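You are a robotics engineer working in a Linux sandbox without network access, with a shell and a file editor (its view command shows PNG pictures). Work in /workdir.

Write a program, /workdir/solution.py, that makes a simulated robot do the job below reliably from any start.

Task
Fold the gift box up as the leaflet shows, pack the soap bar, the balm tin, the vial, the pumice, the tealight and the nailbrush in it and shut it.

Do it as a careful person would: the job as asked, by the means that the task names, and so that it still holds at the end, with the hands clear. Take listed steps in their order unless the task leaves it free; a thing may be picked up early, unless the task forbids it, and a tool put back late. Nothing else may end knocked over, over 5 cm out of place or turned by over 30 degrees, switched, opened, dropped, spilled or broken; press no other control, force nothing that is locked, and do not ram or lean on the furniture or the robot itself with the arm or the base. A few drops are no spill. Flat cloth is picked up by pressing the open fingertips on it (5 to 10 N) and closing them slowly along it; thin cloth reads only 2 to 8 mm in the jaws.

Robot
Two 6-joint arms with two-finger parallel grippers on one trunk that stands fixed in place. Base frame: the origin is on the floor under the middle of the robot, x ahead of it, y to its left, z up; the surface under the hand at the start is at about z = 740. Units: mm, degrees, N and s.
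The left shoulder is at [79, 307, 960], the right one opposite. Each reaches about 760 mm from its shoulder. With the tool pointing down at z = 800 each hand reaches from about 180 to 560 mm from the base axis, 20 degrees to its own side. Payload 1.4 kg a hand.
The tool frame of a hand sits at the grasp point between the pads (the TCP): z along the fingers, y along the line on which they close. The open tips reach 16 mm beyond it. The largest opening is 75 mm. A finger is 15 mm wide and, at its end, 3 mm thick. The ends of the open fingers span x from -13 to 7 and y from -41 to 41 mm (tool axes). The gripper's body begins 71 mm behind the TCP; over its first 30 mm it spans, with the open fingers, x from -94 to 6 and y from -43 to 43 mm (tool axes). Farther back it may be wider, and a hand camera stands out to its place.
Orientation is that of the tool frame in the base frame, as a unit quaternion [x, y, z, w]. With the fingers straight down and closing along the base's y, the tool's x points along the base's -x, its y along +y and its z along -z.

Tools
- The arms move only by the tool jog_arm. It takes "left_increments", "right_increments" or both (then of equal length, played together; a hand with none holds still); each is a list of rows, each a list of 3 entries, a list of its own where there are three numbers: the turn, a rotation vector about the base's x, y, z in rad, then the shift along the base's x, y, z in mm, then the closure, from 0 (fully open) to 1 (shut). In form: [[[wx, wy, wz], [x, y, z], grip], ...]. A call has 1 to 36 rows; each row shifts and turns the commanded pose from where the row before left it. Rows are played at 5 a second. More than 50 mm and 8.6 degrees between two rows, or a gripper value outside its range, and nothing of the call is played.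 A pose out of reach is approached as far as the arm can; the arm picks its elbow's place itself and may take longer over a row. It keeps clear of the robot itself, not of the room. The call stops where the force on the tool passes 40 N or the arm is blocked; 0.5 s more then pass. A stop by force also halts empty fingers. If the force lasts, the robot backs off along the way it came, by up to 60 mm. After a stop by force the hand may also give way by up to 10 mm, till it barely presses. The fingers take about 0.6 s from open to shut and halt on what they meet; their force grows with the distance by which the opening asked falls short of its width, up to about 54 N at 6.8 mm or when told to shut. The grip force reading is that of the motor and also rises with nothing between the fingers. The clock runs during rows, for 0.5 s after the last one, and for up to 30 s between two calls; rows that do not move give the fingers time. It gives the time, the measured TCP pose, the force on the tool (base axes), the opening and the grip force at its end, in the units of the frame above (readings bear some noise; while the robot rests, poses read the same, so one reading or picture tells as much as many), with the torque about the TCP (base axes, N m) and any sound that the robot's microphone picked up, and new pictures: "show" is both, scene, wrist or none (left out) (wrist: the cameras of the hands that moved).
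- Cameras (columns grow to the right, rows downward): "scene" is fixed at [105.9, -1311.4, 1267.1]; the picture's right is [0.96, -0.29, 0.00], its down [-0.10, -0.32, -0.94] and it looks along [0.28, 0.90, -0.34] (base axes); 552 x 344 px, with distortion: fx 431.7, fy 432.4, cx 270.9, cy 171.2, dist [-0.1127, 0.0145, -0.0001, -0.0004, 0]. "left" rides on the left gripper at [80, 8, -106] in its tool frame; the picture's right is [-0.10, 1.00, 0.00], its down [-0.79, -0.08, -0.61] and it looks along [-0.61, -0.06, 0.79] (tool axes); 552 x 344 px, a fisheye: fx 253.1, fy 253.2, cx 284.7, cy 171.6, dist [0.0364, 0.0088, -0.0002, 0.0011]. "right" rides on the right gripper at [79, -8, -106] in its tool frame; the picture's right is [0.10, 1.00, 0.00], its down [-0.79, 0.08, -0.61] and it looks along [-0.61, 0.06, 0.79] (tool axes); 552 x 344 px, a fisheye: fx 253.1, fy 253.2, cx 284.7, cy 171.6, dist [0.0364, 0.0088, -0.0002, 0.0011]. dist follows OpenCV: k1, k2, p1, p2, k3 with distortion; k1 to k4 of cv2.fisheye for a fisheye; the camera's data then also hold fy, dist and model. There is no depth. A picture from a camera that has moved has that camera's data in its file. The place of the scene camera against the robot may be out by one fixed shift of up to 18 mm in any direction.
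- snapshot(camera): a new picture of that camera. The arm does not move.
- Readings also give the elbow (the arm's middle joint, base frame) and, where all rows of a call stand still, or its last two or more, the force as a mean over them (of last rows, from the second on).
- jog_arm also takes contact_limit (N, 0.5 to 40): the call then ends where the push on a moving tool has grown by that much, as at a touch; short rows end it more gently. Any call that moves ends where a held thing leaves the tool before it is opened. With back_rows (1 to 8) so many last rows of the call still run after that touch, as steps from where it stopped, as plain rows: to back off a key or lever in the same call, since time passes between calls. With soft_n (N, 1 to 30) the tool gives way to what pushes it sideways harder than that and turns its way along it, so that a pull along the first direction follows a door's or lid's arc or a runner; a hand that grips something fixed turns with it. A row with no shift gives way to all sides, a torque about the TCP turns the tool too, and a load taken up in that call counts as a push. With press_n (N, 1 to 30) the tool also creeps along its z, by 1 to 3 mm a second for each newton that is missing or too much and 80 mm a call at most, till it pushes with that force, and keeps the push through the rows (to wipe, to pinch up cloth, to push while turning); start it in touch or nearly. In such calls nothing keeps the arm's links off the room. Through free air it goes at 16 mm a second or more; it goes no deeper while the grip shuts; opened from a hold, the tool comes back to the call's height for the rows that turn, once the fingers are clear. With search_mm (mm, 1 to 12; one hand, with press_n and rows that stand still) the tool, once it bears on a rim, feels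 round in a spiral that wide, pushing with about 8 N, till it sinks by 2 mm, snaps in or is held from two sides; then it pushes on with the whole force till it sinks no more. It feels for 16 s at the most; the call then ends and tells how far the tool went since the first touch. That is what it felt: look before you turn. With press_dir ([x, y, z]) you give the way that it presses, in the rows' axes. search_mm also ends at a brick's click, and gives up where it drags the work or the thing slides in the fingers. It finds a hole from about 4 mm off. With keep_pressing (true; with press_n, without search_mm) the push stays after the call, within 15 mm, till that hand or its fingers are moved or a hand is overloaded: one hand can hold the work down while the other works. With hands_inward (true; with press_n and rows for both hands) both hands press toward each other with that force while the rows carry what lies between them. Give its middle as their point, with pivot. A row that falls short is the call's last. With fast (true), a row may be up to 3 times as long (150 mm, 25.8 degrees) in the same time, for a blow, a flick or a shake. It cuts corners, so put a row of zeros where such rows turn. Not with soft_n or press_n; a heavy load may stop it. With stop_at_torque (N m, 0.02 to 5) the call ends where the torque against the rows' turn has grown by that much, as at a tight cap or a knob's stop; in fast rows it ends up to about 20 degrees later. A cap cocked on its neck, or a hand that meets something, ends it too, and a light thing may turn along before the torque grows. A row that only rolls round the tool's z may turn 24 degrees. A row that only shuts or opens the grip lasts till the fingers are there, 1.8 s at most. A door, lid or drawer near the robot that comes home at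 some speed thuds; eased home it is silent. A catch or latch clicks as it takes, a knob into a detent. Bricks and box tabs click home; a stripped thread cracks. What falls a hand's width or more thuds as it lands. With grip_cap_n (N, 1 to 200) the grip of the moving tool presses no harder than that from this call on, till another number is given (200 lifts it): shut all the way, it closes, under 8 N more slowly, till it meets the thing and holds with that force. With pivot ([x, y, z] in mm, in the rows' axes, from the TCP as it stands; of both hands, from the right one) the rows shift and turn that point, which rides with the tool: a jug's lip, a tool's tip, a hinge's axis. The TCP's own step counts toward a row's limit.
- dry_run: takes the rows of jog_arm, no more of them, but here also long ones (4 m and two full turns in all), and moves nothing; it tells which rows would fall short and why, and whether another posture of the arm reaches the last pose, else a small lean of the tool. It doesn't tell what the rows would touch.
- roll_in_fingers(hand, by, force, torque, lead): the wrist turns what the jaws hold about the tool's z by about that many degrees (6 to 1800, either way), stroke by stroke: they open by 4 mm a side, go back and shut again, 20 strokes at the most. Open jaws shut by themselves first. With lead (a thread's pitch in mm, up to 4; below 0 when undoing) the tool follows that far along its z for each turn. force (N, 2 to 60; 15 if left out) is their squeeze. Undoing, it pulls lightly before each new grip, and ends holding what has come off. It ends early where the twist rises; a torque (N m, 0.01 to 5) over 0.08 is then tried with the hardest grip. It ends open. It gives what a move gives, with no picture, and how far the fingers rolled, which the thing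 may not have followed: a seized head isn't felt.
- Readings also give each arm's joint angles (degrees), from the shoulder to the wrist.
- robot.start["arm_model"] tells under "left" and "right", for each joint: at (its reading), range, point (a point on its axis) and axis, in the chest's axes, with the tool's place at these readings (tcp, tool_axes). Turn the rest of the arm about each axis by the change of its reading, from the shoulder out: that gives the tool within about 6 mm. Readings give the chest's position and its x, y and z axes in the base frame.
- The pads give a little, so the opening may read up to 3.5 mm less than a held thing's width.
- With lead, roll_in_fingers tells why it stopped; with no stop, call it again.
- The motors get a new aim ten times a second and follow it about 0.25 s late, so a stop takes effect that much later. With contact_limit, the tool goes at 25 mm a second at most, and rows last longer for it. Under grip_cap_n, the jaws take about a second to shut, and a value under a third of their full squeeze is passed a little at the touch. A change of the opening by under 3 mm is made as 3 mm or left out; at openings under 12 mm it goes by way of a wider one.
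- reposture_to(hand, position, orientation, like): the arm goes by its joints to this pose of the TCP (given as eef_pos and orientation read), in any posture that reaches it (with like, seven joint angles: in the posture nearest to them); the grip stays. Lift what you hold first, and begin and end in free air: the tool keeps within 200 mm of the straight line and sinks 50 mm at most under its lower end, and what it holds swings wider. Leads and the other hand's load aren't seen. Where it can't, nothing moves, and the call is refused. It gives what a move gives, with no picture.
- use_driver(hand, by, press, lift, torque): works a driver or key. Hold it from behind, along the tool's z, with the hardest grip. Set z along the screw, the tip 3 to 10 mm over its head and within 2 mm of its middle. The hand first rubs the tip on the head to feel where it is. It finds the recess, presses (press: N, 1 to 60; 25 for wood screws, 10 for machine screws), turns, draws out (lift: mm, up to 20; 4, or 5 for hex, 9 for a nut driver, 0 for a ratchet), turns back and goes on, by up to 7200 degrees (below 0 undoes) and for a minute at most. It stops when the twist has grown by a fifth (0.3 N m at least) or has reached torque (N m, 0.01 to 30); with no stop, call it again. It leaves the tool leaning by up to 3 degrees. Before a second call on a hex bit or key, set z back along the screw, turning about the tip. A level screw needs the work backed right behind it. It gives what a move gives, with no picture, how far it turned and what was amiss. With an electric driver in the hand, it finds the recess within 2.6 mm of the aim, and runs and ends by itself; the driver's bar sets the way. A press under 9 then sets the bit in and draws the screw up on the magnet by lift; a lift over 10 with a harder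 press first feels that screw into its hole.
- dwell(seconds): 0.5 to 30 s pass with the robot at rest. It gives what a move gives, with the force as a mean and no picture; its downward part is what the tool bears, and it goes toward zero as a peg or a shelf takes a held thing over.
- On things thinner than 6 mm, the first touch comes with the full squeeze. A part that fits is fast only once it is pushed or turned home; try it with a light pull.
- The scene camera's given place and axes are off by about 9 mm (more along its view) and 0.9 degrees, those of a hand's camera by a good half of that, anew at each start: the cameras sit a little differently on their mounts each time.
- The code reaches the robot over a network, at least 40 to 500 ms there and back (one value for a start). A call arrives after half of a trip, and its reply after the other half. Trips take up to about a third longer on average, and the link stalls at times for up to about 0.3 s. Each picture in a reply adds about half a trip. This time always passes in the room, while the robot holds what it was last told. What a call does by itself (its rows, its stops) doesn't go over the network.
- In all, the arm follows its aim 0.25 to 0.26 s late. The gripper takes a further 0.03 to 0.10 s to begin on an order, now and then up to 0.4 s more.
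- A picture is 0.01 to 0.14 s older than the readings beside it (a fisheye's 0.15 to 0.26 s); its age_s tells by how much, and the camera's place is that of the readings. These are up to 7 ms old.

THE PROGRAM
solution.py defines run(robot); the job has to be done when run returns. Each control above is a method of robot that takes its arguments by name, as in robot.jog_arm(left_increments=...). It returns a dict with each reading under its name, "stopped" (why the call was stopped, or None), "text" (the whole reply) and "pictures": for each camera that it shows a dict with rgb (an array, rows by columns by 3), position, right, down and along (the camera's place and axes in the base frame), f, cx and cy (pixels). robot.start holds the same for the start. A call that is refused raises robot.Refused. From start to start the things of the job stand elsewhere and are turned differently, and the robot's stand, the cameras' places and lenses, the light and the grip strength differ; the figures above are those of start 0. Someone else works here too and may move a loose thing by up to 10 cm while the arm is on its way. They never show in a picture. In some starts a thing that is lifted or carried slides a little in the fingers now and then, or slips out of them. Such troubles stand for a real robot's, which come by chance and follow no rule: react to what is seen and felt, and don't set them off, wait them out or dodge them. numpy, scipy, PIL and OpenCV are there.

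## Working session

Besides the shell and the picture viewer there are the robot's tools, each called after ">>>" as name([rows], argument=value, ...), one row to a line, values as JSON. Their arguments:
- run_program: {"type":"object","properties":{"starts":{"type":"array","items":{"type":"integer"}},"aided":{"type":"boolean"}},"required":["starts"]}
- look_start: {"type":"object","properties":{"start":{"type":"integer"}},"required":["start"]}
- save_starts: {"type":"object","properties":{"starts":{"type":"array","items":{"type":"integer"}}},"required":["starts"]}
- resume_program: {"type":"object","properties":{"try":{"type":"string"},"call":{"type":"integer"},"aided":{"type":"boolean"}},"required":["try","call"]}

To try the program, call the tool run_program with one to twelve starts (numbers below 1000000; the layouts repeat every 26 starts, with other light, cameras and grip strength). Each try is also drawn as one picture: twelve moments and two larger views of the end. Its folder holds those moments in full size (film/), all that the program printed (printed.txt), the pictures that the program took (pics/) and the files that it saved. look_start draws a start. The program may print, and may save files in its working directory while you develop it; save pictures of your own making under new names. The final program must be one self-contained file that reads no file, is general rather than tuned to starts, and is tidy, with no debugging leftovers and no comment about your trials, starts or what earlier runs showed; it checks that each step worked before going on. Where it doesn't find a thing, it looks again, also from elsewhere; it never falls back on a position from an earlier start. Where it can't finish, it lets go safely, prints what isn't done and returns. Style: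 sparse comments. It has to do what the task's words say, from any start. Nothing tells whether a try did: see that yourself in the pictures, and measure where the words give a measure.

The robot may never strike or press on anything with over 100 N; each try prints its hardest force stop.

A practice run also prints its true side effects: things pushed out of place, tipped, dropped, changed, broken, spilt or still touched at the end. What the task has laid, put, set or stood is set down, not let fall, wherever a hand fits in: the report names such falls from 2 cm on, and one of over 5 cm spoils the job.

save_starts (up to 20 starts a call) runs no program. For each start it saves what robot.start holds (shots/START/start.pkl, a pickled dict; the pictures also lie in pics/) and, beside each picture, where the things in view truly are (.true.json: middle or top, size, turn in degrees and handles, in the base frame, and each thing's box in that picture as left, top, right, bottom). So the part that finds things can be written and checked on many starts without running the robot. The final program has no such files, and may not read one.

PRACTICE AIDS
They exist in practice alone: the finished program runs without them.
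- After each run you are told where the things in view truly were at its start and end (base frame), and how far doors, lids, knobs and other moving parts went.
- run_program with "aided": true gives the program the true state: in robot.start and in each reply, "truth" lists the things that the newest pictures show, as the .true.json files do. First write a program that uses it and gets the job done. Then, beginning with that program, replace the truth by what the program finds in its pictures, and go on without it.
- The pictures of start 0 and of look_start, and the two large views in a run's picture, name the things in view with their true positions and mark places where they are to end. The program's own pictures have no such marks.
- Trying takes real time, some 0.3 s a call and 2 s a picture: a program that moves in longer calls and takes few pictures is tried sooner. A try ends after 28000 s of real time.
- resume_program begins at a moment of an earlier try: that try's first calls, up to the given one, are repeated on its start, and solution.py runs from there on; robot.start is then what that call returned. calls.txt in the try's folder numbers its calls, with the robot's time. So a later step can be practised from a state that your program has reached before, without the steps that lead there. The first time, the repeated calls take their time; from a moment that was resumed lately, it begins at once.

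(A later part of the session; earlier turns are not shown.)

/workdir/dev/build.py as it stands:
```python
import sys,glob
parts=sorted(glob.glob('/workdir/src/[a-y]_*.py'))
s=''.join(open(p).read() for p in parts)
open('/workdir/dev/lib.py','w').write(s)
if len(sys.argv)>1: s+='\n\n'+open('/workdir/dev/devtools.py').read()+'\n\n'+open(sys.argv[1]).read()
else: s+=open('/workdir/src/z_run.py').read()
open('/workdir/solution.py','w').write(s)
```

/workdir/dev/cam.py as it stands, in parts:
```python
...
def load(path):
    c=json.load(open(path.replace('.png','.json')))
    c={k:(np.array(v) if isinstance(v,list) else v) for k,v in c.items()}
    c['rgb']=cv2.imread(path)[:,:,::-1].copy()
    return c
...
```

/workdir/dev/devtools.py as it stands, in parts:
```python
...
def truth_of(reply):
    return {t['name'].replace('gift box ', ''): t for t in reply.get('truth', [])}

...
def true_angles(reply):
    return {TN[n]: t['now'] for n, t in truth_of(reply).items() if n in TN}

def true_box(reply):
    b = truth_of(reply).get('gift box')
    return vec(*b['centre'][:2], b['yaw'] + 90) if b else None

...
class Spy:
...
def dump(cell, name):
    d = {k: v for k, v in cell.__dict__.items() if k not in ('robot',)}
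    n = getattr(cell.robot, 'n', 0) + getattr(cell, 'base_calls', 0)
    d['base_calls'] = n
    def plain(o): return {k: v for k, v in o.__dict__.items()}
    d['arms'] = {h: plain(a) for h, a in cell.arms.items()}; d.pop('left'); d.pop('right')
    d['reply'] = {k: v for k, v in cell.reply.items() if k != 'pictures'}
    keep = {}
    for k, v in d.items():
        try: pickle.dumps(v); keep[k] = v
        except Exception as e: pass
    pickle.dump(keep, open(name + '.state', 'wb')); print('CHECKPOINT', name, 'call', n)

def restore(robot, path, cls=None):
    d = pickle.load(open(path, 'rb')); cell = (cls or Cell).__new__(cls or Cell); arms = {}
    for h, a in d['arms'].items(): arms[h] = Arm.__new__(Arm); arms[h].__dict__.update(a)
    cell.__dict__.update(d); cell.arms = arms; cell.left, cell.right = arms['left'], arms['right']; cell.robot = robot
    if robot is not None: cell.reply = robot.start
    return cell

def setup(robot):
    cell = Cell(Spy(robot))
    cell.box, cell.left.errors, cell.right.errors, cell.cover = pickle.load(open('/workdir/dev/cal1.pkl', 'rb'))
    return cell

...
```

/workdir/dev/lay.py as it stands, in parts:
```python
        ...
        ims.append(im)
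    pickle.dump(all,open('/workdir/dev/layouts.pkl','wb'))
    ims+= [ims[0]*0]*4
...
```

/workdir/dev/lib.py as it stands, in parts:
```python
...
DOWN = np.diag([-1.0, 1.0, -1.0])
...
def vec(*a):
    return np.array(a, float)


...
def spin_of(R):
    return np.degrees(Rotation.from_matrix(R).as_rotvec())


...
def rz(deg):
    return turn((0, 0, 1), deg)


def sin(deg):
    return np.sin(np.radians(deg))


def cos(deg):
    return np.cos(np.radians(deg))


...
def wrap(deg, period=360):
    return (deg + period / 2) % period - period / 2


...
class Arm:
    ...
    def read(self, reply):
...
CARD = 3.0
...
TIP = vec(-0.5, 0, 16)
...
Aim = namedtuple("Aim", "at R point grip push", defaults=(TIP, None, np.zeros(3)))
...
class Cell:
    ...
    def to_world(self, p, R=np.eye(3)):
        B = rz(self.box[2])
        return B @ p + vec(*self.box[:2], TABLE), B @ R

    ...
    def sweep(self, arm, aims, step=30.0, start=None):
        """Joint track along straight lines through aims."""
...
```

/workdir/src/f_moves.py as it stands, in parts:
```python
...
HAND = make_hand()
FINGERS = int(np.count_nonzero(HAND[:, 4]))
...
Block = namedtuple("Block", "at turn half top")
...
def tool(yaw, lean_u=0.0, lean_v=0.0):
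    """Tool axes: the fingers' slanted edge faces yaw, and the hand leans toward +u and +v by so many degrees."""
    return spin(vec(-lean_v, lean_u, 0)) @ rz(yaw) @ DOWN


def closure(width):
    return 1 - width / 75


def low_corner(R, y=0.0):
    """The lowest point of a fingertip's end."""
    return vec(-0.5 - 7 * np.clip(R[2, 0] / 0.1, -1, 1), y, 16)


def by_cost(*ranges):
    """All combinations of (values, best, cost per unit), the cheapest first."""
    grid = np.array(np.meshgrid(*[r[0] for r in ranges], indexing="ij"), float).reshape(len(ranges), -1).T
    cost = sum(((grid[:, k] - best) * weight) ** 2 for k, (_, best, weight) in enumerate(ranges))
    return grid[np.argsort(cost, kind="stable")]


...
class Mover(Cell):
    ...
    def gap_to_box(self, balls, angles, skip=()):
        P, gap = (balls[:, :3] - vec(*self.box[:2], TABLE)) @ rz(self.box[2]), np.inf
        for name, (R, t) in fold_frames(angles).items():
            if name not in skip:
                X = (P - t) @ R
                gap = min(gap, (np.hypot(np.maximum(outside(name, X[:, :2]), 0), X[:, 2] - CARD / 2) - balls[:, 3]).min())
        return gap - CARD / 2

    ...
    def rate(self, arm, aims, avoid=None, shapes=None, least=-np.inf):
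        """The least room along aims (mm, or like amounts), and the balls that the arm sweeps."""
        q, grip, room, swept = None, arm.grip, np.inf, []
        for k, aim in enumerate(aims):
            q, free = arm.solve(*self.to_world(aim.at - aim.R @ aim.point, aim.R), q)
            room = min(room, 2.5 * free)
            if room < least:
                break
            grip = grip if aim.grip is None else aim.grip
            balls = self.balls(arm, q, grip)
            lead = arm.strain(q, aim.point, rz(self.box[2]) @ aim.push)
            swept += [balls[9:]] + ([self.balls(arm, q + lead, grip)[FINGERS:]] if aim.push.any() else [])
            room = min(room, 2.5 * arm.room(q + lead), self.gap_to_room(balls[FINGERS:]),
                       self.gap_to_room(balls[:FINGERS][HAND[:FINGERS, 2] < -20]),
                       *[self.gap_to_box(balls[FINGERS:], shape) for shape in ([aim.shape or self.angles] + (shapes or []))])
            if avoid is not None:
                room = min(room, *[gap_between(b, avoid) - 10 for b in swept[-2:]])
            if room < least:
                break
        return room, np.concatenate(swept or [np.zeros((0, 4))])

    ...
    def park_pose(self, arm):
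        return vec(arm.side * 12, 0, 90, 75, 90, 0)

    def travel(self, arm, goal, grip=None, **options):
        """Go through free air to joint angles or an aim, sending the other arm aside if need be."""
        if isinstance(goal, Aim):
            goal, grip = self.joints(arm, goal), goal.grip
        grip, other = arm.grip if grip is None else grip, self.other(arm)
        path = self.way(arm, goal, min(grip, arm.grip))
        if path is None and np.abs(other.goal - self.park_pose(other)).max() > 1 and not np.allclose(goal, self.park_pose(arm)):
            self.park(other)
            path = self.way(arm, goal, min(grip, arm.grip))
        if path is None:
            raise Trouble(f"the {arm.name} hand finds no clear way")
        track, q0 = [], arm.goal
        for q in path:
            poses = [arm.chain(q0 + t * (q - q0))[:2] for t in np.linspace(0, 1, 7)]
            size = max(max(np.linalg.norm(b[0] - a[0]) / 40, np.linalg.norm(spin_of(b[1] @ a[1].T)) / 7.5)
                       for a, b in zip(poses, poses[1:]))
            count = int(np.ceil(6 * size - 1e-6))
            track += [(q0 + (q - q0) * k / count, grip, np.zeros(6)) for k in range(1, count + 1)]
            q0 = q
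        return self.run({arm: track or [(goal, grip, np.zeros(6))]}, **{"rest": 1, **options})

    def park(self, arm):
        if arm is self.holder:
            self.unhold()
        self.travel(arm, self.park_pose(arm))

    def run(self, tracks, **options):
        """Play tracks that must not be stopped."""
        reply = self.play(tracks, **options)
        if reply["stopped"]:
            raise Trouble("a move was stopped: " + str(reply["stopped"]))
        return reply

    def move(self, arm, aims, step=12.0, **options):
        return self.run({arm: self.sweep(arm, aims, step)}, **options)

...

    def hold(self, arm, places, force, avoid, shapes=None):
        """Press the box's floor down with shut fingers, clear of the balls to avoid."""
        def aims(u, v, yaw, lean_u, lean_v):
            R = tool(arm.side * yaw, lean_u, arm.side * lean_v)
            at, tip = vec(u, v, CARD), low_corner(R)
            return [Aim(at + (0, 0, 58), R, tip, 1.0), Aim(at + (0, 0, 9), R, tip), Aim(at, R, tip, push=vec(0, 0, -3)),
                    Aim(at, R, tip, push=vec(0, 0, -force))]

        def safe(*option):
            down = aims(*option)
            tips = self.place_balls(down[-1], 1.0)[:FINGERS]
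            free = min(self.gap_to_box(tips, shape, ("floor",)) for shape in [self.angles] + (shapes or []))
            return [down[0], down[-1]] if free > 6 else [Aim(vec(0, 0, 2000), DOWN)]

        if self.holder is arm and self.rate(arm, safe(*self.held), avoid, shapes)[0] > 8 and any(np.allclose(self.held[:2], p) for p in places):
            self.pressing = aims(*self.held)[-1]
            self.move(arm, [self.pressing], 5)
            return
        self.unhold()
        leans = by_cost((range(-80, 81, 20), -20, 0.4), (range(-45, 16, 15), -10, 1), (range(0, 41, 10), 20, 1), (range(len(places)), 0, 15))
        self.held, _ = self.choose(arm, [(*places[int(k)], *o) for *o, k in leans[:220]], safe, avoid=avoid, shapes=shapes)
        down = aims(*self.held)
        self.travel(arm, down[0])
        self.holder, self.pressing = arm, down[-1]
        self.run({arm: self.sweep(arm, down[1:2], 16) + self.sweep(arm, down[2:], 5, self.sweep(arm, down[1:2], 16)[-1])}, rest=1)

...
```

```bash
cd /workdir; python - <<'E'
p='/workdir/src/f_moves.py'; s=open(p).read()
a=s.index("    def hold(self")
s=s[:a]+'''    def hold_aims(self, arm, force, u, v, yaw, lean_u, lean_v):
        R = tool(arm.side * yaw, lean_u, arm.side * lean_v)
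        at, tip = vec(u, v, CARD), low_corner(R)
        return [Aim(at + (0, 0, 62), R, tip, 1.0), Aim(at + (0, 0, 9), R, tip), Aim(at, R, tip, push=vec(0, 0, -3)),
                Aim(at, R, tip, push=vec(0, 0, -force))]

    def prepare(self, arm, options, make, places, force):
        """Bring a hand to the start of its best option while the other presses the box's floor down at one of the places."""
        option, swept = self.choose(arm, options, make)
        aims, other = make(*option), self.other(arm)
        shapes = [aim.shape for aim in aims if aim.shape] + [self.angles]

        def pressing(*option):
            down = self.hold_aims(other, force, *option)
            p, R = self.to_world(down[-1].at - down[-1].R @ down[-1].point, down[-1].R)
            fingers = np.c_[p + HAND[:FINGERS, :3] @ R.T, HAND[:FINGERS, 3]]
            return down[::3] if min(self.gap_to_box(fingers, shape, ("floor",)) for shape in shapes) > 6 else []

        if self.holder is not other or self.held[:2] not in places or self.rate(other, pressing(*self.held), swept, shapes)[0] < 8:
            self.unhold()
        self.travel(arm, aims[0])
        if self.holder is None:
            leans = by_cost((range(-80, 81, 20), -20, 0.4), (range(-45, 16, 15), -10, 1), (range(0, 41, 10), 20, 1),
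                            (range(len(places)), 0, 15))
            self.held = self.choose(other, [(*places[int(k)], *o) for *o, k in leans[:260]], pressing, avoid=swept, shapes=shapes)[0]
            down = self.hold_aims(other, force, *self.held)
            self.travel(other, down[0], alone=True)
            self.move(other, down[1:2], 16)
        down = self.hold_aims(other, force, *self.held)
        self.move(other, down[3 if self.holder else 2:], 5, rest=1)
        self.holder, self.pressing = other, down[-1]
        return option

    def unhold(self):
        arm, self.holder = self.holder, None
        if arm:
            off = self.pressing._replace(push=np.zeros(3))
            self.move(arm, [off._replace(push=vec(0, 0, -2)), off._replace(at=off.at + (0, 0, 8)), off._replace(at=off.at + (0, 0, 62))], 16)
'''
s=s.replace("def travel(self, arm, goal, grip=None, **options)","def travel(self, arm, goal, grip=None, alone=False, **options)")
s=s.replace("if path is None and np.abs(other.goal - self.park_pose(other)).max() > 1 and not np.allclose(goal, self.park_pose(arm)):","if path is None and not alone:")
s=s.replace("self.travel(arm, self.park_pose(arm))","self.travel(arm, self.park_pose(arm), alone=True)")
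s=s.replace("q, grip, room, swept = None, arm.grip, np.inf, []\n        for k, aim in enumerate(aims):","q, grip, room, swept = None, arm.grip, np.inf if aims else -np.inf, []\n        for aim in aims:")
open(p,'w').write(s)
E
cat > src/g_fold.py <<'E'


# ---------------------------------------------------------------- folding

UP = vec(0, 0, 1)
TAG = {1: "L", -1: "R"}


class Folder(Mover):
    def arm_at(self, s):
        return self.left if s > 0 else self.right

    def shape(self, **angles):
        return {**self.angles, **angles}

    def pry(self, arm, R, pad, hinge, out, r, squeeze, lift, top):
        """Raise a flat panel's edge by friction with a pad, then get under it and swing it up to the angle top."""
        def edge(a, under, n, f):
            return Aim(hinge + r * (out * cos(a) + UP * sin(a)) - UP * under, R, pad,
                       push=-out * (n * cos(a) + f * sin(a)) + UP * (f * cos(a) - n * sin(a)))

        def on_table(gap, n=0):
            return Aim(hinge + out * (r + gap), R, pad, push=-out * n - UP)

        def with_holder(aims, step):
            track, holder = self.sweep(arm, aims, step), self.holder
            drag = [self.pressing._replace(push=self.pressing.push + 0.3 * out * max(0, -out @ aim.push)) for aim in (aims[-1],)]
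            self.run({arm: track, holder: self.sweep(holder, drag, 5)}, rest=1)

        first = np.degrees(34 / r)
        self.move(arm, [Aim(hinge + out * (r + 6) + UP * 10, R, pad)], 16)
        self.move(arm, [on_table(6), on_table(0)], 4)
        with_holder([on_table(0, squeeze)], 4)
        self.tell("squeezed", arm, pad)
        self.move(arm, [edge(a, 0, squeeze, lift * min(1, 2.7 * a / first)) for a in np.linspace(0, first, 9)[1:]], 3, rest=10)
        self.tell("pried", arm, pad)
        with_holder([Aim(hinge + out * (r + 8) + UP * 24, R, pad)], 6)
        self.move(arm, [Aim(hinge + out * (r + 6) + UP, R, pad)], 6)
        self.tell("under", arm, pad)
        self.move(arm, [edge(a, 14, squeeze / 2 * (1 - a / 70), 0.75 * lift) for a in np.linspace(0.62 * first, top, 7)], 7)
        self.tell("up", arm, pad)

    def fold_side(self, s):
        arm, name, out = self.arm_at(s), "side" + TAG[s], vec(0, s, 0)
        hinge = vec(0, s * 106.4, 0.5)

        def pose(lean):
            R = tool(0, lean, s * 12)
            return R, low_corner(R, s * 25)

        def push(a, f, lean):
            normal = UP * cos(a) - out * sin(a)
            return Aim(hinge + UP + 38 * (out * cos(a) + UP * sin(a)) - 1.5 * normal, *pose(lean), closure(50), f * normal, self.shape(**{name: a}))

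        def outline(lean):
            start = Aim(hinge + out * 55.4 + UP * 62, *pose(lean), closure(50))
            return [start, start._replace(at=hinge + out * 49.4, push=-16 * out), push(90, 3, lean), push(140, 3, lean)]

        lean, = self.prepare(arm, by_cost((range(-45, 16, 5), -3, 1)), outline, [(0, -s * 28), (0, -s * 45)], 20)
        self.pry(arm, *pose(lean), hinge, out, 49.4, 16, 6, 70)
        self.move(arm, [push(a, 3, lean) for a in range(80, 141, 15)], 10)
        self.wait(6)
        self.tell("over", arm)
        self.move(arm, [push(a, 0, lean) for a in (115, 95, 70)] + [outline(lean)[0]._replace(at=hinge + out * 15 + UP * 68)], 16)
        self.angles[name] = 82.0

    def fold_ear(self, s, e):
        """Sweep an ear in with the inner finger and pinch it against its side."""
        arm, side, name = self.arm_at(s), "side" + TAG[s], ("fear" if e < 0 else "bear") + TAG[s]
        hinge, finger, wall = vec(e * 73.2, s * 109, 25), vec(-0.5, -s * 29, 16), 90

        def round_it(a, f, R, up=0):
            normal = vec(-e * sin(a), -s * cos(a), 0)
            return Aim(hinge + 42 * vec(e * cos(a), -s * sin(a), 0) + UP * up, R, finger, closure(55), f * normal,
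                       self.shape(**{name: max(a, 0)}))

        def pinch(width, R, up=0):
            return Aim(vec(e * 36, s * (107.5 - min(width, 24) / 2), 25 + up), R, TIP, closure(width), shape=self.shape(**{name: 150}))

        def outline(lean, out):
            R = tool(0, lean, s * out)
            return [round_it(-22, 0, R, 40), round_it(0, 1.5, R), round_it(90, 1.5, R), pinch(22, R), pinch(55, R, 40)]

        lean, out = self.prepare(arm, by_cost((range(-45, 1, 5), -22, 1), ((0, 8), 0, 1)), outline,
                                 [(0, -s * 28), (0, -s * 45), (0, -s * 60)], 10)
        R = tool(0, lean, s * out)
        self.move(arm, [round_it(-22, 0, R)], 16)
        for a in (30, 60, 90, 120, 140):
            self.move(arm, [round_it(a - 15, 1.5, R), round_it(a, 1.5, R)], 10, rest=1)
            self.tell(f"ear {a}", arm)
        self.move(arm, [pinch(22, R)], 5, rest=1)
        self.wait(6)
        self.tell("pinched", arm)
        self.move(arm, [round_it(140, 0, R), round_it(110, 0, R, 10), round_it(90, 0, R, 42)], 12)
        self.angles[name] = 90.0

    def tell(self, *a):
        pass
E
cat > dev/ghost.py <<'E'
import sys,pickle,time; sys.path.insert(0,'/workdir/dev')
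import numpy as np
from lib import *
import lib
np.set_printoptions(precision=0,suppress=True,linewidth=170)
LAY=pickle.load(open('/workdir/dev/layouts.pkl','rb'))
class Rob:
    def __init__(s,i): s.start=pickle.load(open(f'/workdir/shots/{i}/start.pkl','rb'))
def ghost(cls,i):
    class G(cls):
        rows=0; notes=[]
        def play(self,tracks,rest=0,show=None,**o):
            n=max(len(t) for t in tracks.values())+rest; self.rows+=n+2.5
            for arm,t in tracks.items():
                if t: arm.goal,arm.grip,arm.bias=t[-1]; arm.q=arm.goal.copy(); arm.width=75*(1-arm.grip)
            return {'stopped':None}
        def wait(self,s): self.rows+=5*s
        def choose(self,*a,**k):
            r=super().choose(*a,**k); self.notes=self.notes+[f"{self.chosen[0][0]}{np.array(self.chosen[1])}{self.chosen[2]:.0f}"]; return r
    c=G(Rob(i)); L=LAY[i]; c.box=L['box'].copy()
    for k,b in enumerate(L['boards']): c.blocks[k]=Block(b[:2],b[2],vec(130,60),748)
    for n,it in L['items'].items(): c.blocks[n]=Block(it[:2],it[2],vec(30,19),767)
    return c
def survey(cls,steps,starts=range(26),verbose=True):
    for i in starts:
        c=ghost(cls,i); t=time.time()
        try: steps(c); res='ok'
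        except Trouble as e: res='FAIL '+str(e)
        print(i,c.__dict__.get('box'),res,f'{c.rows/5:.0f}s cpu{time.time()-t:.0f}',' '.join(c.notes).replace('.','').replace('  ',' ') if verbose else '',flush=True)
E
cat > dev/g1.py <<'E'
from ghost import *
def steps(c):
    c.fold_side(-1); c.fold_side(1); c.fold_ear(1,-1); c.fold_ear(1,1); c.fold_ear(-1,1); c.fold_ear(-1,-1)
survey(Folder,steps,[1,13,9,5,7,3,24,17,11])
E
echo "def run(robot): pass" > dev/e0.py; python dev/build.py dev/e0.py; cd dev; python g1.py
```

```text
1 [362. -56.  -7.] FAIL the right hand has no room for its next move 141s cpu2 r[-5]34 l[ 0 28  0 -15 20]30 l[-5]26 r[ 0 -28  0 -15 20]26 l[0 0]12 l[-20  0]36 r[-20  0]38 l[ 0 28 -20 -15 20]17
13 [460.  27.  29.] ok 165s cpu2 r[-15]34 l[ 0 28  0 -15 20]28 l[-5]34 r[ 0 -28  0 -15 20]26 l[-15  0]15 l[-20  0]36 r[-35  0]7 l[ 0 28 -20 -15 20]17 r[-20  0]53
9 [ 317. -169.   -9.] FAIL the left hand has no room for its next move 72s cpu0 r[-5]28 l[ 0 28  0 -15 20]30 l[-5]34 r[ 0 -28  0 -15 20]25
5 [379. -36. -32.] FAIL the right hand has no room for its next move 143s cpu1 r[-5]34 l[ 0 28  0 -15 20]30 l[-5]34 r[ 0 -28  0 -15 20]26 l[-20  0]44 l[-20  0]35 r[-20  0]38 l[ 0 28 -20 -15 20]17
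7 [330.  44. -22.] FAIL the right hand has no room for its next move 141s cpu1 r[0]15 l[ 0 28  0 -15 20]30 l[-5]26 r[ 0 -28  0 -15 20]26 l[-5 0]15 l[-20  0]36 r[-20  0]36 l[ 0 28 -20 -15 20]17
3 [342.  39.  22.] FAIL the left hand has no room for its next move 74s cpu1 r[-5]34 l[ 0 28  0 -15 20]30 l[-5]24 r[ 0 -28  0 -15 20]26
24 [ 333. -167.  -13.] FAIL the right hand has no room for its next move 142s cpu1 r[-5]33 l[ 0 28  0 -15 20]30 l[-5]34 r[ 0 -28  0 -15 20]26 l[0 0]5 l[-20  0]36 r[-20  0]38 l[ 0 28 -20 -15 20]17
17 [390.  77.   4.] ok 159s cpu1 r[-5]34 l[ 0 28  0 -15 20]30 l[-5]26 r[ 0 -28  0 -15 20]26 l[0 0]13 l[-20  0]36 r[-20  0]38 l[ 0 28 -20 -15 20]17 r[-5 0]16
11 [430. -66. -15.] ok 161s cpu1 r[-5]34 l[ 0 28  0 -15 20]30 l[-5]34 r[ 0 -28  0 -15 20]26 l[-20  0]35 l[-25  0]27 r[-20  0]38 l[ 0 28 -20 -15 20]17 r[-5 0]17
```

```bash
cd /workdir; python - <<'E'
p='/workdir/src/g_fold.py'; s=open(p).read()
a=s.index("    def fold_ear"); b=s.index("    def tell")
s=s[:a]+'''    def fold_ear(self, s, e):
        arm, name = self.arm_at(s), ("fear" if e < 0 else "bear") + TAG[s]
        hinge = vec(e * 73.2, s * 110, 22)

        def push(a, f, yaw, lean, up=0):
            R, normal = rz(yaw) @ tool(0, -lean), vec(-e * sin(a), -s * cos(a), 0)
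            at = hinge + 42 * vec(e * cos(a), -s * sin(a), 0) - normal * (1.5 + finger_bulge(R, normal, 27))
            return Aim(at + UP * up, R, TIP, 1.0, f * normal, self.shape(**{name: max(a, 0)}))

        def outline(*pose):
            return [push(-12, 0, *pose, up=42), push(0, 1.5, *pose), push(90, 1.5, *pose), push(155, 2, *pose)]

        options = by_cost((range(-120, 121, 15), -s * (70 if e < 0 else 30), 0.25), ((22, 30, 38, 12), 22, 1.5))
        pose = self.prepare(arm, options, outline, [(0, -s * 28), (0, -s * 45), (0, -s * 60)], 10)
        self.move(arm, [push(-12, 0, *pose)], 16)
        for a in (30, 60, 90, 120, 150):
            self.move(arm, [push(a - 15, 1.5, *pose), push(a, 1.5, *pose)], 10, rest=1)
            self.tell(f"ear {a}", arm)
        self.move(arm, [push(158, 2, *pose)], 5)
        self.wait(6)
        self.tell("held", arm)
        self.move(arm, [push(a, 0, *pose, up=up) for a, up in ((135, 0), (110, 4), (85, 16), (80, 44))], 14)
        self.angles[name] = 88.0

'''+s[b:]
open(p,'w').write(s)
p='/workdir/src/f_moves.py'; s=open(p).read()
s=s.replace('''def by_cost(''','''def finger_bulge(R, toward, height):
    """How far the shut fingers stand out from their tip in a direction, up to a height above it."""
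    h = np.arange(0, 71, 2.0)
    thick = np.interp(h, (0, 30, 40, 71), (3, 8.3, 12.8, 25.6))
    P = np.concatenate([np.c_[x, s * y, -h] for s in (1, -1) for x, y in ((7.5 + 0 * h, thick), (-7.5 - h, 3 + 0 * h))]) @ R.T
    return (P[P[:, 2] <= height] @ toward).max()


def by_cost(''')
open(p,'w').write(s)
E
python dev/build.py dev/e0.py; cd dev; sed -i 's/,\[1,13.*\])/)/' g1.py; python g1.py | cut -c1-230
```

```text
0 [ 391. -101.   -1.] ok 161s cpu1 r[-5]34 l[ 0 28  0 -15 20]30 l[-5]34 r[ 0 -28  0 -15 20]26 l[-75 22]49 l[-30 22]31 r[30 22]31 l[ 0 28  0 -15 20]23 r[75 22]49
1 [362. -56.  -7.] ok 163s cpu1 r[-5]34 l[ 0 28  0 -15 20]30 l[-5]26 r[ 0 -28  0 -15 20]26 l[-75 22]49 l[-30 22]31 r[30 22]31 l[ 0 28  0 -15 20]23 r[90 22]27
2 [376. -50. -12.] ok 161s cpu1 r[-5]34 l[ 0 28  0 -15 20]30 l[-5]32 r[ 0 -28  0 -15 20]26 l[-75 22]49 l[-30 22]31 r[30 22]31 l[ 0 28  0 -15 20]23 r[90 22]30
3 [342.  39.  22.] FAIL the left hand has no room for its next move 74s cpu1 r[-5]34 l[ 0 28  0 -15 20]30 l[-5]24 r[ 0 -28  0 -15 20]26
4 [337.  56.  17.] FAIL the left hand has no room for its next move 72s cpu1 r[-5]34 l[ 0 28  0 -15 20]30 l[-5]29 r[ 0 -28  0 -15 20]26
5 [379. -36. -32.] ok 166s cpu2 r[-5]34 l[ 0 28  0 -15 20]30 l[-5]34 r[ 0 -28  0 -15 20]26 l[-75 22]49 l[-30 22]31 r[30 22]31 l[ 0 28  0 -15 20]23 r[120 38]14
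6 [379.   0. -10.] ok 163s cpu1 r[-5]34 l[ 0 28  0 -15 20]30 l[-5]34 r[ 0 -28  0 -15 20]26 l[-75 22]49 l[-30 22]31 r[30 22]31 l[ 0 28  0 -15 20]23 r[90 22]37
7 [330.  44. -22.] FAIL the right hand has no room for its next move 142s cpu1 r[0]15 l[ 0 28  0 -15 20]30 l[-5]26 r[ 0 -28  0 -15 20]26 l[-75 22]49 l[-30 22]31 r[30 22]31 l[ 0 28  0 -15 20]23
8 [ 401. -133.   16.] ok 164s cpu1 r[-5]29 l[ 0 28  0 -15 20]30 l[-5]34 r[ 0 -28  0 -15 20]26 l[-90 22]40 l[-30 22]31 r[30 22]31 l[ 0 28  0 -15 20]23 r[75 22]49
9 [ 317. -169.   -9.] FAIL the right hand has no room for its next move 141s cpu1 r[-5]28 l[ 0 28  0 -15 20]30 l[-5]34 r[ 0 -28  0 -15 20]25 l[-75 22]17 l[-30 22]31 r[30 22]31 l[ 0 28  0 -15 20]23
10 [361. -64.  -2.] ok 159s cpu1 r[-5]34 l[ 0 28  0 -15 20]30 l[-5]26 r[ 0 -28  0 -15 20]26 l[-75 22]43 l[-30 22]31 r[30 22]31 l[ 0 28  0 -15 20]23 r[75 22]24
11 [430. -66. -15.] ok 161s cpu1 r[-5]34 l[ 0 28  0 -15 20]30 l[-5]34 r[ 0 -28  0 -15 20]26 l[-75 22]49 l[-30 30]16 r[30 22]31 l[ 0 28  0 -15 20]23 r[75 22]44
12 [364. -45.  11.] ok 161s cpu1 r[-5]34 l[ 0 28  0 -15 20]30 l[-5]28 r[ 0 -28  0 -15 20]26 l[-90 22]19 l[-30 22]31 r[30 22]31 l[ 0 28  0 -15 20]23 r[75 22]49
13 [460.  27.  29.] ok 169s cpu4 r[-15]34 l[ 0 28  0 -15 20]28 l[-5]34 r[ 0 -28  0 -15 20]26 l[-75 22]33 l[-30 22]31 r[-30 38]22 l[ 0 60  0 -15 20]20 r[75 22]49
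14 [428. -20.   5.] ok 163s cpu1 r[-5]34 l[ 0 28  0 -15 20]30 l[-5]34 r[ 0 -28  0 -15 20]26 l[-75 22]49 l[-30 22]31 r[30 22]31 l[ 0 28  0 -15 20]23 r[75 22]49
15 [404. -22.   3.] ok 161s cpu1 r[-5]34 l[ 0 28  0 -15 20]30 l[-5]34 r[ 0 -28  0 -15 20]26 l[-75 22]49 l[-30 22]31 r[30 22]31 l[ 0 28  0 -15 20]23 r[75 22]49
16 [340. -57.  -4.] ok 163s cpu1 r[-5]34 l[ 0 28  0 -15 20]30 l[-5]34 r[ 0 -28  0 -15 20]26 l[-75 22]27 l[-30 22]31 r[30 22]31 l[ 0 28  0 -15 20]23 r[105 22]15
17 [390.  77.   4.] ok 159s cpu1 r[-5]34 l[ 0 28  0 -15 20]30 l[-5]26 r[ 0 -28  0 -15 20]26 l[-75 22]46 l[-30 22]31 r[30 22]31 l[ 0 28  0 -15 20]23 r[75 22]49
18 [ 337. -144.    2.] ok 164s cpu1 r[-5]34 l[ 0 28  0 -15 20]30 l[-5]34 r[ 0 -28  0 -15 20]26 l[-105  22]15 l[-30 22]31 r[30 22]31 l[ 0 28  0 -15 20]23 r[75 22]19
19 [340.  47.   3.] ok 161s cpu1 r[-5]34 l[ 0 28  0 -15 20]30 l[-5]34 r[ 0 -28  0 -15 20]26 l[-90 22]15 l[-30 22]31 r[30 22]31 l[ 0 28  0 -15 20]23 r[75 22]24
20 [ 378. -129.    1.] ok 161s cpu1 r[-5]34 l[ 0 28  0 -15 20]30 l[-5]34 r[ 0 -28  0 -15 20]26 l[-75 22]48 l[-30 22]31 r[30 22]31 l[ 0 28  0 -15 20]23 r[75 22]49
21 [390. -24.  14.] ok 163s cpu1 r[-5]34 l[ 0 28  0 -15 20]30 l[-5]34 r[ 0 -28  0 -15 20]26 l[-90 22]35 l[-30 22]31 r[30 22]31 l[ 0 28  0 -15 20]23 r[75 22]49
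22 [389. -46.  16.] ok 164s cpu2 r[-5]34 l[ 0 28  0 -15 20]30 l[-5]34 r[ 0 -28  0 -15 20]26 l[-90 22]28 l[-30 22]31 r[30 22]31 l[ 0 28  0 -15 20]23 r[75 22]49
23 [365.  58. -14.] ok 164s cpu2 r[-5]34 l[ 0 28  0 -15 20]30 l[-5]34 r[ 0 -28  0 -15 20]26 l[-75 22]49 l[-30 22]31 r[30 22]31 l[ 0 28  0 -15 20]23 r[105 22]20
24 [ 333. -167.  -13.] FAIL the right hand has no room for its next move 142s cpu2 r[-5]33 l[ 0 28  0 -15 20]30 l[-5]34 r[ 0 -28  0 -15 20]26 l[-75 22]48 l[-30 22]31 r[30 22]31 l[ 0 28  0 -15 20]23
25 [362. -16.  17.] ok 163s cpu2 r[-5]34 l[ 0 28  0 -15 20]30 l[-5]34 r[ 0 -28  0 -15 20]26 l[-120  30]17 l[-30 22]31 r[30 22]31 l[ 0 28  0 -15 20]23 r[75 22]49
```

```bash
cd /workdir; python - <<'E'
p='/workdir/dev/devtools.py'; s=open(p).read()
a=s.index("def setup(")
s=s[:a]+'''def aided(cls):
    class Aided(cls):
        def tell(self, tag, arm=None, pt=TIP):
            tell(self, tag, *([arm] if arm else []), pt=pt)
        def peek(self):
            r = self.reply
            if true_box(r) is not None:
                b = truth_of(r)['gift box']; self.angles.update(true_angles(r))
                d = true_box(r) - self.box0; d[2] = wrap(d[2])
                self.box = self.cal0 + np.where(np.abs(d) > (1, 1, 1), d, 0)
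    return Aided

def setup(robot, cls):
    cell = aided(cls)(Spy(robot))
    cell.box, cell.left.errors, cell.right.errors, cell.cover = pickle.load(open('/workdir/dev/cal1.pkl', 'rb'))
    cell.cal0, cell.box0 = cell.box.copy(), true_box(robot.start)
    L = pickle.load(open('/workdir/dev/layouts.pkl', 'rb'))[1]
    for k, b in enumerate(L['boards']): cell.blocks[k] = Block(b[:2], b[2], vec(130, 60), 748)
    for n, it in L['items'].items(): cell.blocks[n] = Block(it[:2], it[2], vec(30, 19), 767)
    return cell

def A(at, R, point=TIP, grip=None, push=(0, 0, 0)):
    return Aim(vec(*at), R, point, grip, vec(*push))
'''
s=s.replace("cell = (cls or Cell).__new__(cls or Cell)","cls = aided(cls); cell = cls.__new__(cls)")
s=s.replace("cell.robot = robot\n","cell.robot = Spy(robot)\n    cell.holder = arms.get(d['holder'])\n")
s=s.replace("    keep = {}\n","    d['holder'] = cell.holder.name if cell.holder else None\n    d['blocks'] = {k: tuple(b) for k, b in cell.blocks.items()}\n    if 'pressing' in d: d['pressing'] = tuple(d['pressing'])\n    keep = {}\n")
s=s.replace("    if robot is not None: cell.reply","    cell.blocks = {k: Block(*b) for k, b in cell.blocks.items()}\n    if 'pressing' in d: cell.pressing = Aim(*d['pressing'])\n    if robot is not None: cell.reply")
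open(p,'w').write(s)
E
cat > dev/e4.py <<'E'
def probe(c):
    arm = c.right
    for yaw, z in ((90, 765), (90, 800), (90, 850), (90, 880), (0, 765), (0, 800)):
        for y in (-60, -200):
            p0, R0 = arm.sent; R1 = rz(yaw) @ DOWN; p1 = vec(330, y, z)
            rows = [[np.radians(spin_of(R1 @ R0.T)).tolist(), (p1 - p0).tolist(), 1.0]] + [[[0, 0, 0], [-7, 0, 0], 1.0]] * 35
            r = c.robot.robot.dry_run(right_increments=rows)
            print(yaw, y, z, r['text'][:330].replace('\n', ' '))
def run(robot):
    c = setup(robot, Folder)
    c.fold_side(-1); c.peek(); c.tell('done')
    c.fold_side(1); c.peek(); c.tell('done'); dump(c, 'sides')
    for s, e in ((1, -1), (1, 1), (-1, 1), (-1, -1)):
        c.fold_ear(s, e); c.peek(); c.tell('done')
    dump(c, 'ears')
    c.park(c.left); c.park(c.right); c.play({c.left: []}, rest=1, show='both')
    probe(c)
E
python dev/build.py dev/e4.py
```

```text
(no output)
```

>>> run_program(starts=[1], aided=true)

```text
start 1: the program ran to its end; ended at 182 s after 92 calls; force stops 0; side effects: none; picture: runs/017_start1/film.png
truly, at the start (base frame, mm): gift box middle [362.0, -56.0, 741.0], turned -97.0 degrees; soap bar middle [357.0, 182.0, 757.0], turned -96.0 degrees; gift box inside top [364.0, -56.0, 743.0], turned -97.0 degrees; balm tin middle [440.0, 167.0, 757.0], turned -110.0 degrees; vial middle [524.0, 151.0, 757.0], turned -103.0 degrees; pumice middle [339.0, -346.0, 757.0], turned 59.0 degrees; tealight middle [418.0, -379.0, 756.0], turned 67.0 degrees; nailbrush middle [496.0, -413.0, 757.0], turned 73.0 degrees; yellow t-shirt middle [492.0, 481.0, 773.0], its own corners (two of the hem, then the upper outer ends) [[507.0, 525.0, 741.0], [512.0, 470.0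, 741.0], [511.0, 382.0, 741.0], [441.0, 526.0, 741.0]], the middle of its top edge [490.0, 451.0, 797.0], 19% lying open; muslin middle [504.0, -653.0, 754.0], its own corners [[494.0, -583.0, 741.0], [440.0, -628.0, 741.0], [534.0, -691.0, 767.0], [579.0, -621.0, 741.0]], 22% lying open; brush board middle [418.0, -379.0, 744.0], turned 67.0 degrees; soap board middle [440.0, 167.0, 744.0], turned -100.0 degrees; gift box left front ear middle [276.0, 86.0, 741.0], turned to -0.0 degrees (shut 90.0, open 0.0); gift box left side middle [378.0, 74.0, 741.0], turned to 0.0 degrees (shut 90.0, open 0.0)
truly, at the end (base frame, mm): gift box middle [350.0, -53.0, 742.0], turned -92.0 degrees; soap bar middle [357.0, 182.0, 757.0], turned -96.0 degrees; gift box inside top [351.0, -53.0, 743.0], turned -92.0 degrees; balm tin middle [440.0, 167.0, 757.0], turned -110.0 degrees; vial middle [524.0, 151.0, 757.0], turned -103.0 degrees; pumice middle [339.0, -346.0, 757.0], turned 59.0 degrees; tealight middle [418.0, -379.0, 756.0], turned 67.0 degrees; nailbrush middle [496.0, -413.0, 757.0], turned 73.0 degrees; brush board middle [418.0, -379.0, 744.0], turned 67.0 degrees; soap board middle [440.0, 167.0, 744.0], turned -100.0 degrees; gift box left side middle [353.0, 61.0, 765.0], turned to 72.5 degrees (shut 90.0, open 0.0); gift box left front ear middle [251.0, 60.0, 766.0], turned to 8.0 degrees (shut 90.0, open 0.0); gift box right side middle [346.0, -166.0, 765.0], turned to 75.1 degrees (shut 90.0, open 0.0); gift box left back ear middle [453.0, 52.0, 766.0], turned to 11.5 degrees (shut 90.0, open 0.0); gift box right back ear middle [446.0, -164.0, 766.0], turned to 10.2 degrees (shut 90.0, open 0.0); gift box right front ear middle [252.0, -144.0, 770.0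], turned to 41.5 degrees (shut 90.0, open 0.0)
truly, parts that move: gift box left front ear turns from 90 (shut) to 0 (open) degrees: -0 at the start, -0 to 20.2 on the way, 8 at the end; gift box left side turns from 90 (shut) to 0 (open) degrees: 0 at the start, 0 to 125.2 on the way, 72.5 at the end; gift box right side turns from 90 (shut) to 0 (open) degrees: 0 at the start, 0 to 132.1 on the way, 75.1 at the end; gift box right back ear turns from 90 (shut) to 0 (open) degrees: 0 at the start, 0 to 25.7 on the way, 10.2 at the end; gift box right front ear turns from 90 (shut) to 0 (open) degrees: -0 at the start, -0 to 74 on the way, 41.5 at the end; gift box back wall turns from 90 (shut) to 0 (open) degrees: -0 at the start, -3.7 to 1.4 on the way, -0 at the end; gift box front wall turns from 90 (shut) to 0 (open) degrees: -0 at the start, -5.6 to 1.1 on the way, 0 at the end; gift box wall top turns from 90 (shut) to 0 (open) degrees: -0 at the start, -0 to 3.4 on the way, 0.6 at the end
765 right hand would fall short: row 19, 20, 21, 22, 23, 24, 25, 26, 27, 28, 29, 30, 31, 32, 33, 34, 35, 36 (row 19: the arm would meet the robot's body; short by 3.0 mm and 0.0 degrees; no clear posture reaches the last pose from here)
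90 -200 765 right hand would fall short: row 19, 20, 21, 22, 23, 24, 25, 26, 27, 28, 29, 30, 31, 32, 33, 34, 35, 36 (row 19: the arm would meet the robot's body; short by 3.0 mm and 0.0 degrees; no clear posture reaches the last pose from here)
90 -60 800 right hand would fall short: row 22, 23, 24, 25, 26, 27, 28, 29, 30, 31, 32, 33, 34, 35, 36 (row 22: the arm would meet the robot's body; short by 5.0 mm and 0.0 degrees; no clear posture reaches the last pose from here)
90 -200 800 right hand would fall short: row 22, 23, 24, 25, 26, 27, 28, 29, 30, 31, 32, 33, 34, 35, 36 (row 22: the arm would meet the robot's body; short by 5.0 mm and 0.0 degrees; no clear posture reaches the last pose from here)
90 -60 850 right hand would fall short: row 25, 26, 27, 28, 29, 30, 31, 32, 33, 34, 35, 36 (row 25: the arm would meet the robot's body; short by 7.0 mm and 0.0 degrees; no clear posture reaches the last pose from here)
90 -200 850 right hand would fall short: row 25, 26, 27, 28, 29, 30, 31, 32, 33, 34, 35, 36 (row 25: the arm would meet the robot's body; short by 7.0 mm and 0.0 degrees; no clear posture reaches the last pose from here)
90 -60 880 every row is in reach
90 -200 880 right hand would fall short: row 33, 34, 35, 36 (row 33: the arm would meet the robot's body; short by 6.0 mm and 0.0 degrees; no clear posture reaches the last pose from here)
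0 -60 765 right hand would fall short: row 25, 26, 27, 28, 29, 30, 31, 32, 33, 34, 35, 36 (row 25: the arm would meet the robot's body; short by 9.0 mm and 0.0 degrees; no clear posture reaches the last pose from here)
0 -200 765 right hand would fall short: row 22, 23, 24, 25, 26, 27, 28, 29, 30, 31, 32, 33, 34, 35, 36 (row 22: the arm would meet the robot's body; short by 4.0 mm and 0.0 degrees; no clear posture reaches the last pose from here)
0 -60 800 right hand would fall short: row 25, 26, 27, 28, 29, 30, 31, 32, 33, 34, 35, 36 (row 25: the arm would meet the robot's body; short by 9.0 mm and 0.0 degrees; no clear posture reaches the last pose from here)
0 -200 800 right hand would fall short: row 25, 26, 27, 28, 29, 30, 31, 32, 33, 34, 35, 36 (row 25: the arm would meet the robot's body; short by 9.0 mm and 0.0 degrees; no clear posture reaches the last pose from here)
```

```bash
cd /workdir; grep -v "^90 \|^0 " runs/017_start1/printed.txt | cut -c1-210
```

```text
squeezed t16 r tip[  -1.2 -150.9    0.8] lag[-1.2  4.8  0.3] P[ 0.3 14.8 -1.1] box[362. -56.  -7.] 
pried t22 r tip[  -1.3 -139.    32.3] lag[-1.3  5.5  0.4] P[-0.1 15.2 -4.2] box[363. -55.  -7.] sideR=39.6
under t26 r tip[  -1.1 -160.5    2. ] lag[-1.1  1.3  0.5] P[-0.  -0.5  0.3] box[363. -55.  -7.] sideR=17.9
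up t29 r tip[  -0.1 -124.    34.4] lag[ 0.  -0.7  1.4] P[0.2 4.5 0.3] box[363. -55.  -7.] sideR=65.2
over t38 r tip[  5.5 -57.2  34.1] lag[-0.3 -3.3  1.3] P[ 0.3  3.2 -3.1] box[363. -55.  -7.] sideR=132.1
done t40 box[363. -55.  -7.] sideR=77.0
squeezed t54 l tip[  0.2 149.3   1.6] lag[ 0.2 -6.5  1.1] P[  0.1 -14.6  -0.8] box[363. -55.  -7.] sideR=77.0
pried t60 l tip[ 1.6 63.4 44. ] lag[  1.6 -81.1  12.1] P[ 0.2 -0.1  1.9] box[363. -55.  -7.] sideR=77.0 sideL=8.8
under t64 l tip[ -2.3 161.3   1.7] lag[-2.3 -0.6  0.2] P[ 0.2 -0.2 -0.4] box[363. -55.  -7.] sideL=8.8 sideR=77.0
up t67 l tip[ -1.  135.9  32.7] lag[-0.9 12.6 -0.2] P[ 0.2 -6.5 -0.3] box[363. -55.  -7.] sideL=48.7 sideR=77.0
over t76 l tip[ 5.6 60.9 35.7] lag[-0.2  7.   2.9] P[ 0.4 -4.  -4.1] box[363. -55.  -7.] sideL=125.2 sideR=76.9
done t78 box[363. -55.  -7.] sideL=72.7 sideR=76.9
CHECKPOINT sides call 29
ear 30 t85 l tip[-110.9  103.1   24.4] lag[ 8.1 -2.   2.5] P[-0.4 -1.   0.3] box[363. -55.  -7.] fearL=19.0 sideR=76.9 sideL=94.9
ear 60 t86 l tip[-111.4  100.5   24.8] lag[-3.7 19.   2.9] P[ 2.5 -5.4 -8.5] box[363. -55.  -7.] fearL=19.8 sideR=76.9 front=-1.3 back=0.4 top=0.8 sideL=98.5
ear 90 t88 l tip[-110.2   95.9   25.1] lag[-28.2  27.8   3.2] P[  5.4  -5.4 -11.6] box[363. -55.  -7.] z743.0 tilt1 fearL=20.1 sideR=76.9 front=-5.1 top=3.2 back=1.3 sideL=107.2 inner=0.8
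ear 120 t89 l tip[-110.2   96.4   25.1] lag[-44.8  30.3   3.1] P[  6.8  -4.4 -12. ] box[363. -55.  -7.] z743.0 tilt1 fearL=20.2 sideR=76.9 front=-5.5 top=3.4 back=1.4 sideL=107.9 inner=0.9
ear 150 t91 l tip[-110.6   96.6   25.2] lag[-63.1  26.1   3.2] P[  8.4  -2.6 -11.4] box[363. -55.  -7.] z743.0 tilt1 fearL=20.2 sideR=76.9 front=-5.6 top=3.4 back=1.4 sideL=108.1 inner=0.9
held t98 l tip[-106.7   99.    25.3] lag[-64.1  25.2   3.3] P[  8.5  -2.1 -11.8] box[366. -57.  -7.] z743.0 tilt1 fearL=20.1 sideR=76.9 front=-4.6 top=3.1 back=1.2 sideL=105.9 inner=0.9
done t100 box[366. -57.  -7.] fearL=8.1 sideR=76.9 sideL=72.9 top=0.6 inner=1.0
ear 30 t106 l tip[112.4  96.2  24.4] lag[-2.5 -2.1  2.4] P[-0.6 -0.8 -0.3] box[366. -57.  -7.] bearL=22.3 sideR=76.9 sideL=88.3
ear 60 t108 l tip[110.8  90.   23. ] lag[0.3 6.9 1. ] P[-0.9 -1.7 -0.9] box[366. -57.  -7.] bearL=24.4 sideR=76.9 sideL=94.7
ear 90 t109 l tip[110.8  90.2  24.7] lag[15.1 22.2  2.7] P[-3.6 -3.2 -0. ] box[366. -57.  -7.] bearL=24.5 sideR=76.9 sideL=94.8
ear 120 t111 l tip[102.4  92.3  28.2] lag[32.6 28.8  6.2] P[-6.8 -3.6  1.5] box[363. -56.  -6.] bearL=24.3 sideR=76.9 sideL=96.7 front=0.3 back=-1.0
ear 150 t112 l tip[85.9 98.1 31.9] lag[37.9 28.5  9.9] P[-6.5 -3.6  0.4] box[355. -55.  -3.] bearL=24.9 sideR=76.9 sideL=96.3 front=0.4 back=-0.9
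held t120 l tip[ 78.  102.3  31.6] lag[35.5 28.6  9.6] P[-6.5 -2.6  1. ] box[352. -55.  -1.] bearL=27.2 sideR=76.9 sideL=94.4 front=0.4
done t122 box[353. -55.  -2.] bearL=11.5 sideR=76.9 front=0.4 top=0.6
ear 30 t134 r tip[110.7 -96.2  21.4] lag[-4.2  2.  -0.6] P[-0.4  0.8  0. ] box[353. -55.  -2.] bearR=23.1 sideL=72.7 sideR=92.3 front=0.4 fearL=8.1 bearL=11.5
ear 60 t135 r tip[110.3 -94.7  21.1] lag[ -0.3 -11.6  -0.9] P[-1.   2.8 -0.9] box[353. -55.  -2.] bearR=23.2 sideL=72.7 sideR=95.0 front=0.4 fearL=8.1 bearL=11.5
ear 90 t136 r tip[109.4 -93.   22.8] lag[ 13.7 -24.9   0.9] P[-3.9  4.1  0.7] box[353. -55.  -2.] bearR=23.2 sideL=72.7 back=-1.6 sideR=98.3 front=0.4 fearL=8.1 bearL=11.5
ear 120 t138 r tip[102.5 -91.4  28.6] lag[ 32.6 -27.9   6.6] P[-6.5  4.4  1.5] box[351. -55.  -2.] z743.0 tilt1 bearR=22.9 sideL=72.7 sideR=102.6 back=-3.7 front=1.0 fearL=8.1 bearL=11.5
ear 150 t140 r tip[ 84.5 -97.7  31.1] lag[ 36.5 -28.2   9.1] P[-6.6  4.4  1.1] box[342. -55.  -6.] z743.0 tilt1 bearR=24.2 sideL=72.7 sideR=101.7 back=-3.6 front=1.1 fearL=8.1 bearL=11.5
held t147 r tip[  76.9 -101.7   31.9] lag[ 34.4 -27.9   9.9] P[-6.   3.6  0.1] box[338. -55.  -7.] z742.0 tilt1 bearR=25.7 sideL=72.6 sideR=99.0 back=-2.5 front=1.0 fearL=8.1 bearL=11.5
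done t149 box[340. -53.  -6.] bearR=10.2 sideL=72.6 front=0.9 fearL=8.1 bearL=11.5 top=0.6
ear 30 t157 r tip[-110.9  -96.6   22.4] lag[4.8 3.1 0.4] P[0.3 0.6 1. ] box[340. -53.  -6.] fearR=26.9 sideL=72.6 front=0.5 top=0.6 sideR=93.2 inner=0.9 fearL=8.0
ear 60 t158 r tip[-106.9  -86.5   22.2] lag[-6.1 -9.   0.3] P[ 1.8  3.8 -5.7] box[340. -53.  -6.] fearR=42.8 sideL=72.6 top=0.6 sideR=92.9 inner=0.9 fearL=8.0
ear 90 t159 r tip[-107.5  -86.5   22.7] lag[-16.9 -18.5   0.7] P[  3.    5.4 -10.1] box[340. -53.  -6.] fearR=43.1 sideL=72.6 top=0.6 sideR=93.0 inner=0.9 fearL=8.0
ear 120 t161 r tip[-107.4  -87.2   22.6] lag[-33.3 -26.2   0.6] P[  4.4   5.3 -11.8] box[340. -53.  -6.] fearR=43.4 sideL=72.6 top=0.6 sideR=93.0 inner=0.9 fearL=8.0
ear 150 t162 r tip[-88.  -80.8  21.2] lag[-37.8 -15.   -0.8] P[ 5.2  1.6 -6.9] box[344. -52.  -4.] fearR=69.2 sideL=72.6 sideR=92.1 top=0.6 inner=0.9 fearL=8.0
held t170 r tip[-76.9 -83.3  21.3] lag[-32.8 -13.1  -0.7] P[ 4.2  1.  -5.1] box[349. -52.  -2.] fearR=74.0 sideL=72.5 sideR=91.9 top=0.6 inner=0.9 fearL=8.0
done t172 box[349. -52.  -2.] fearR=41.5 sideL=72.5 top=0.6 inner=0.9 fearL=8.0 sideR=75.1
CHECKPOINT ears call 76
```

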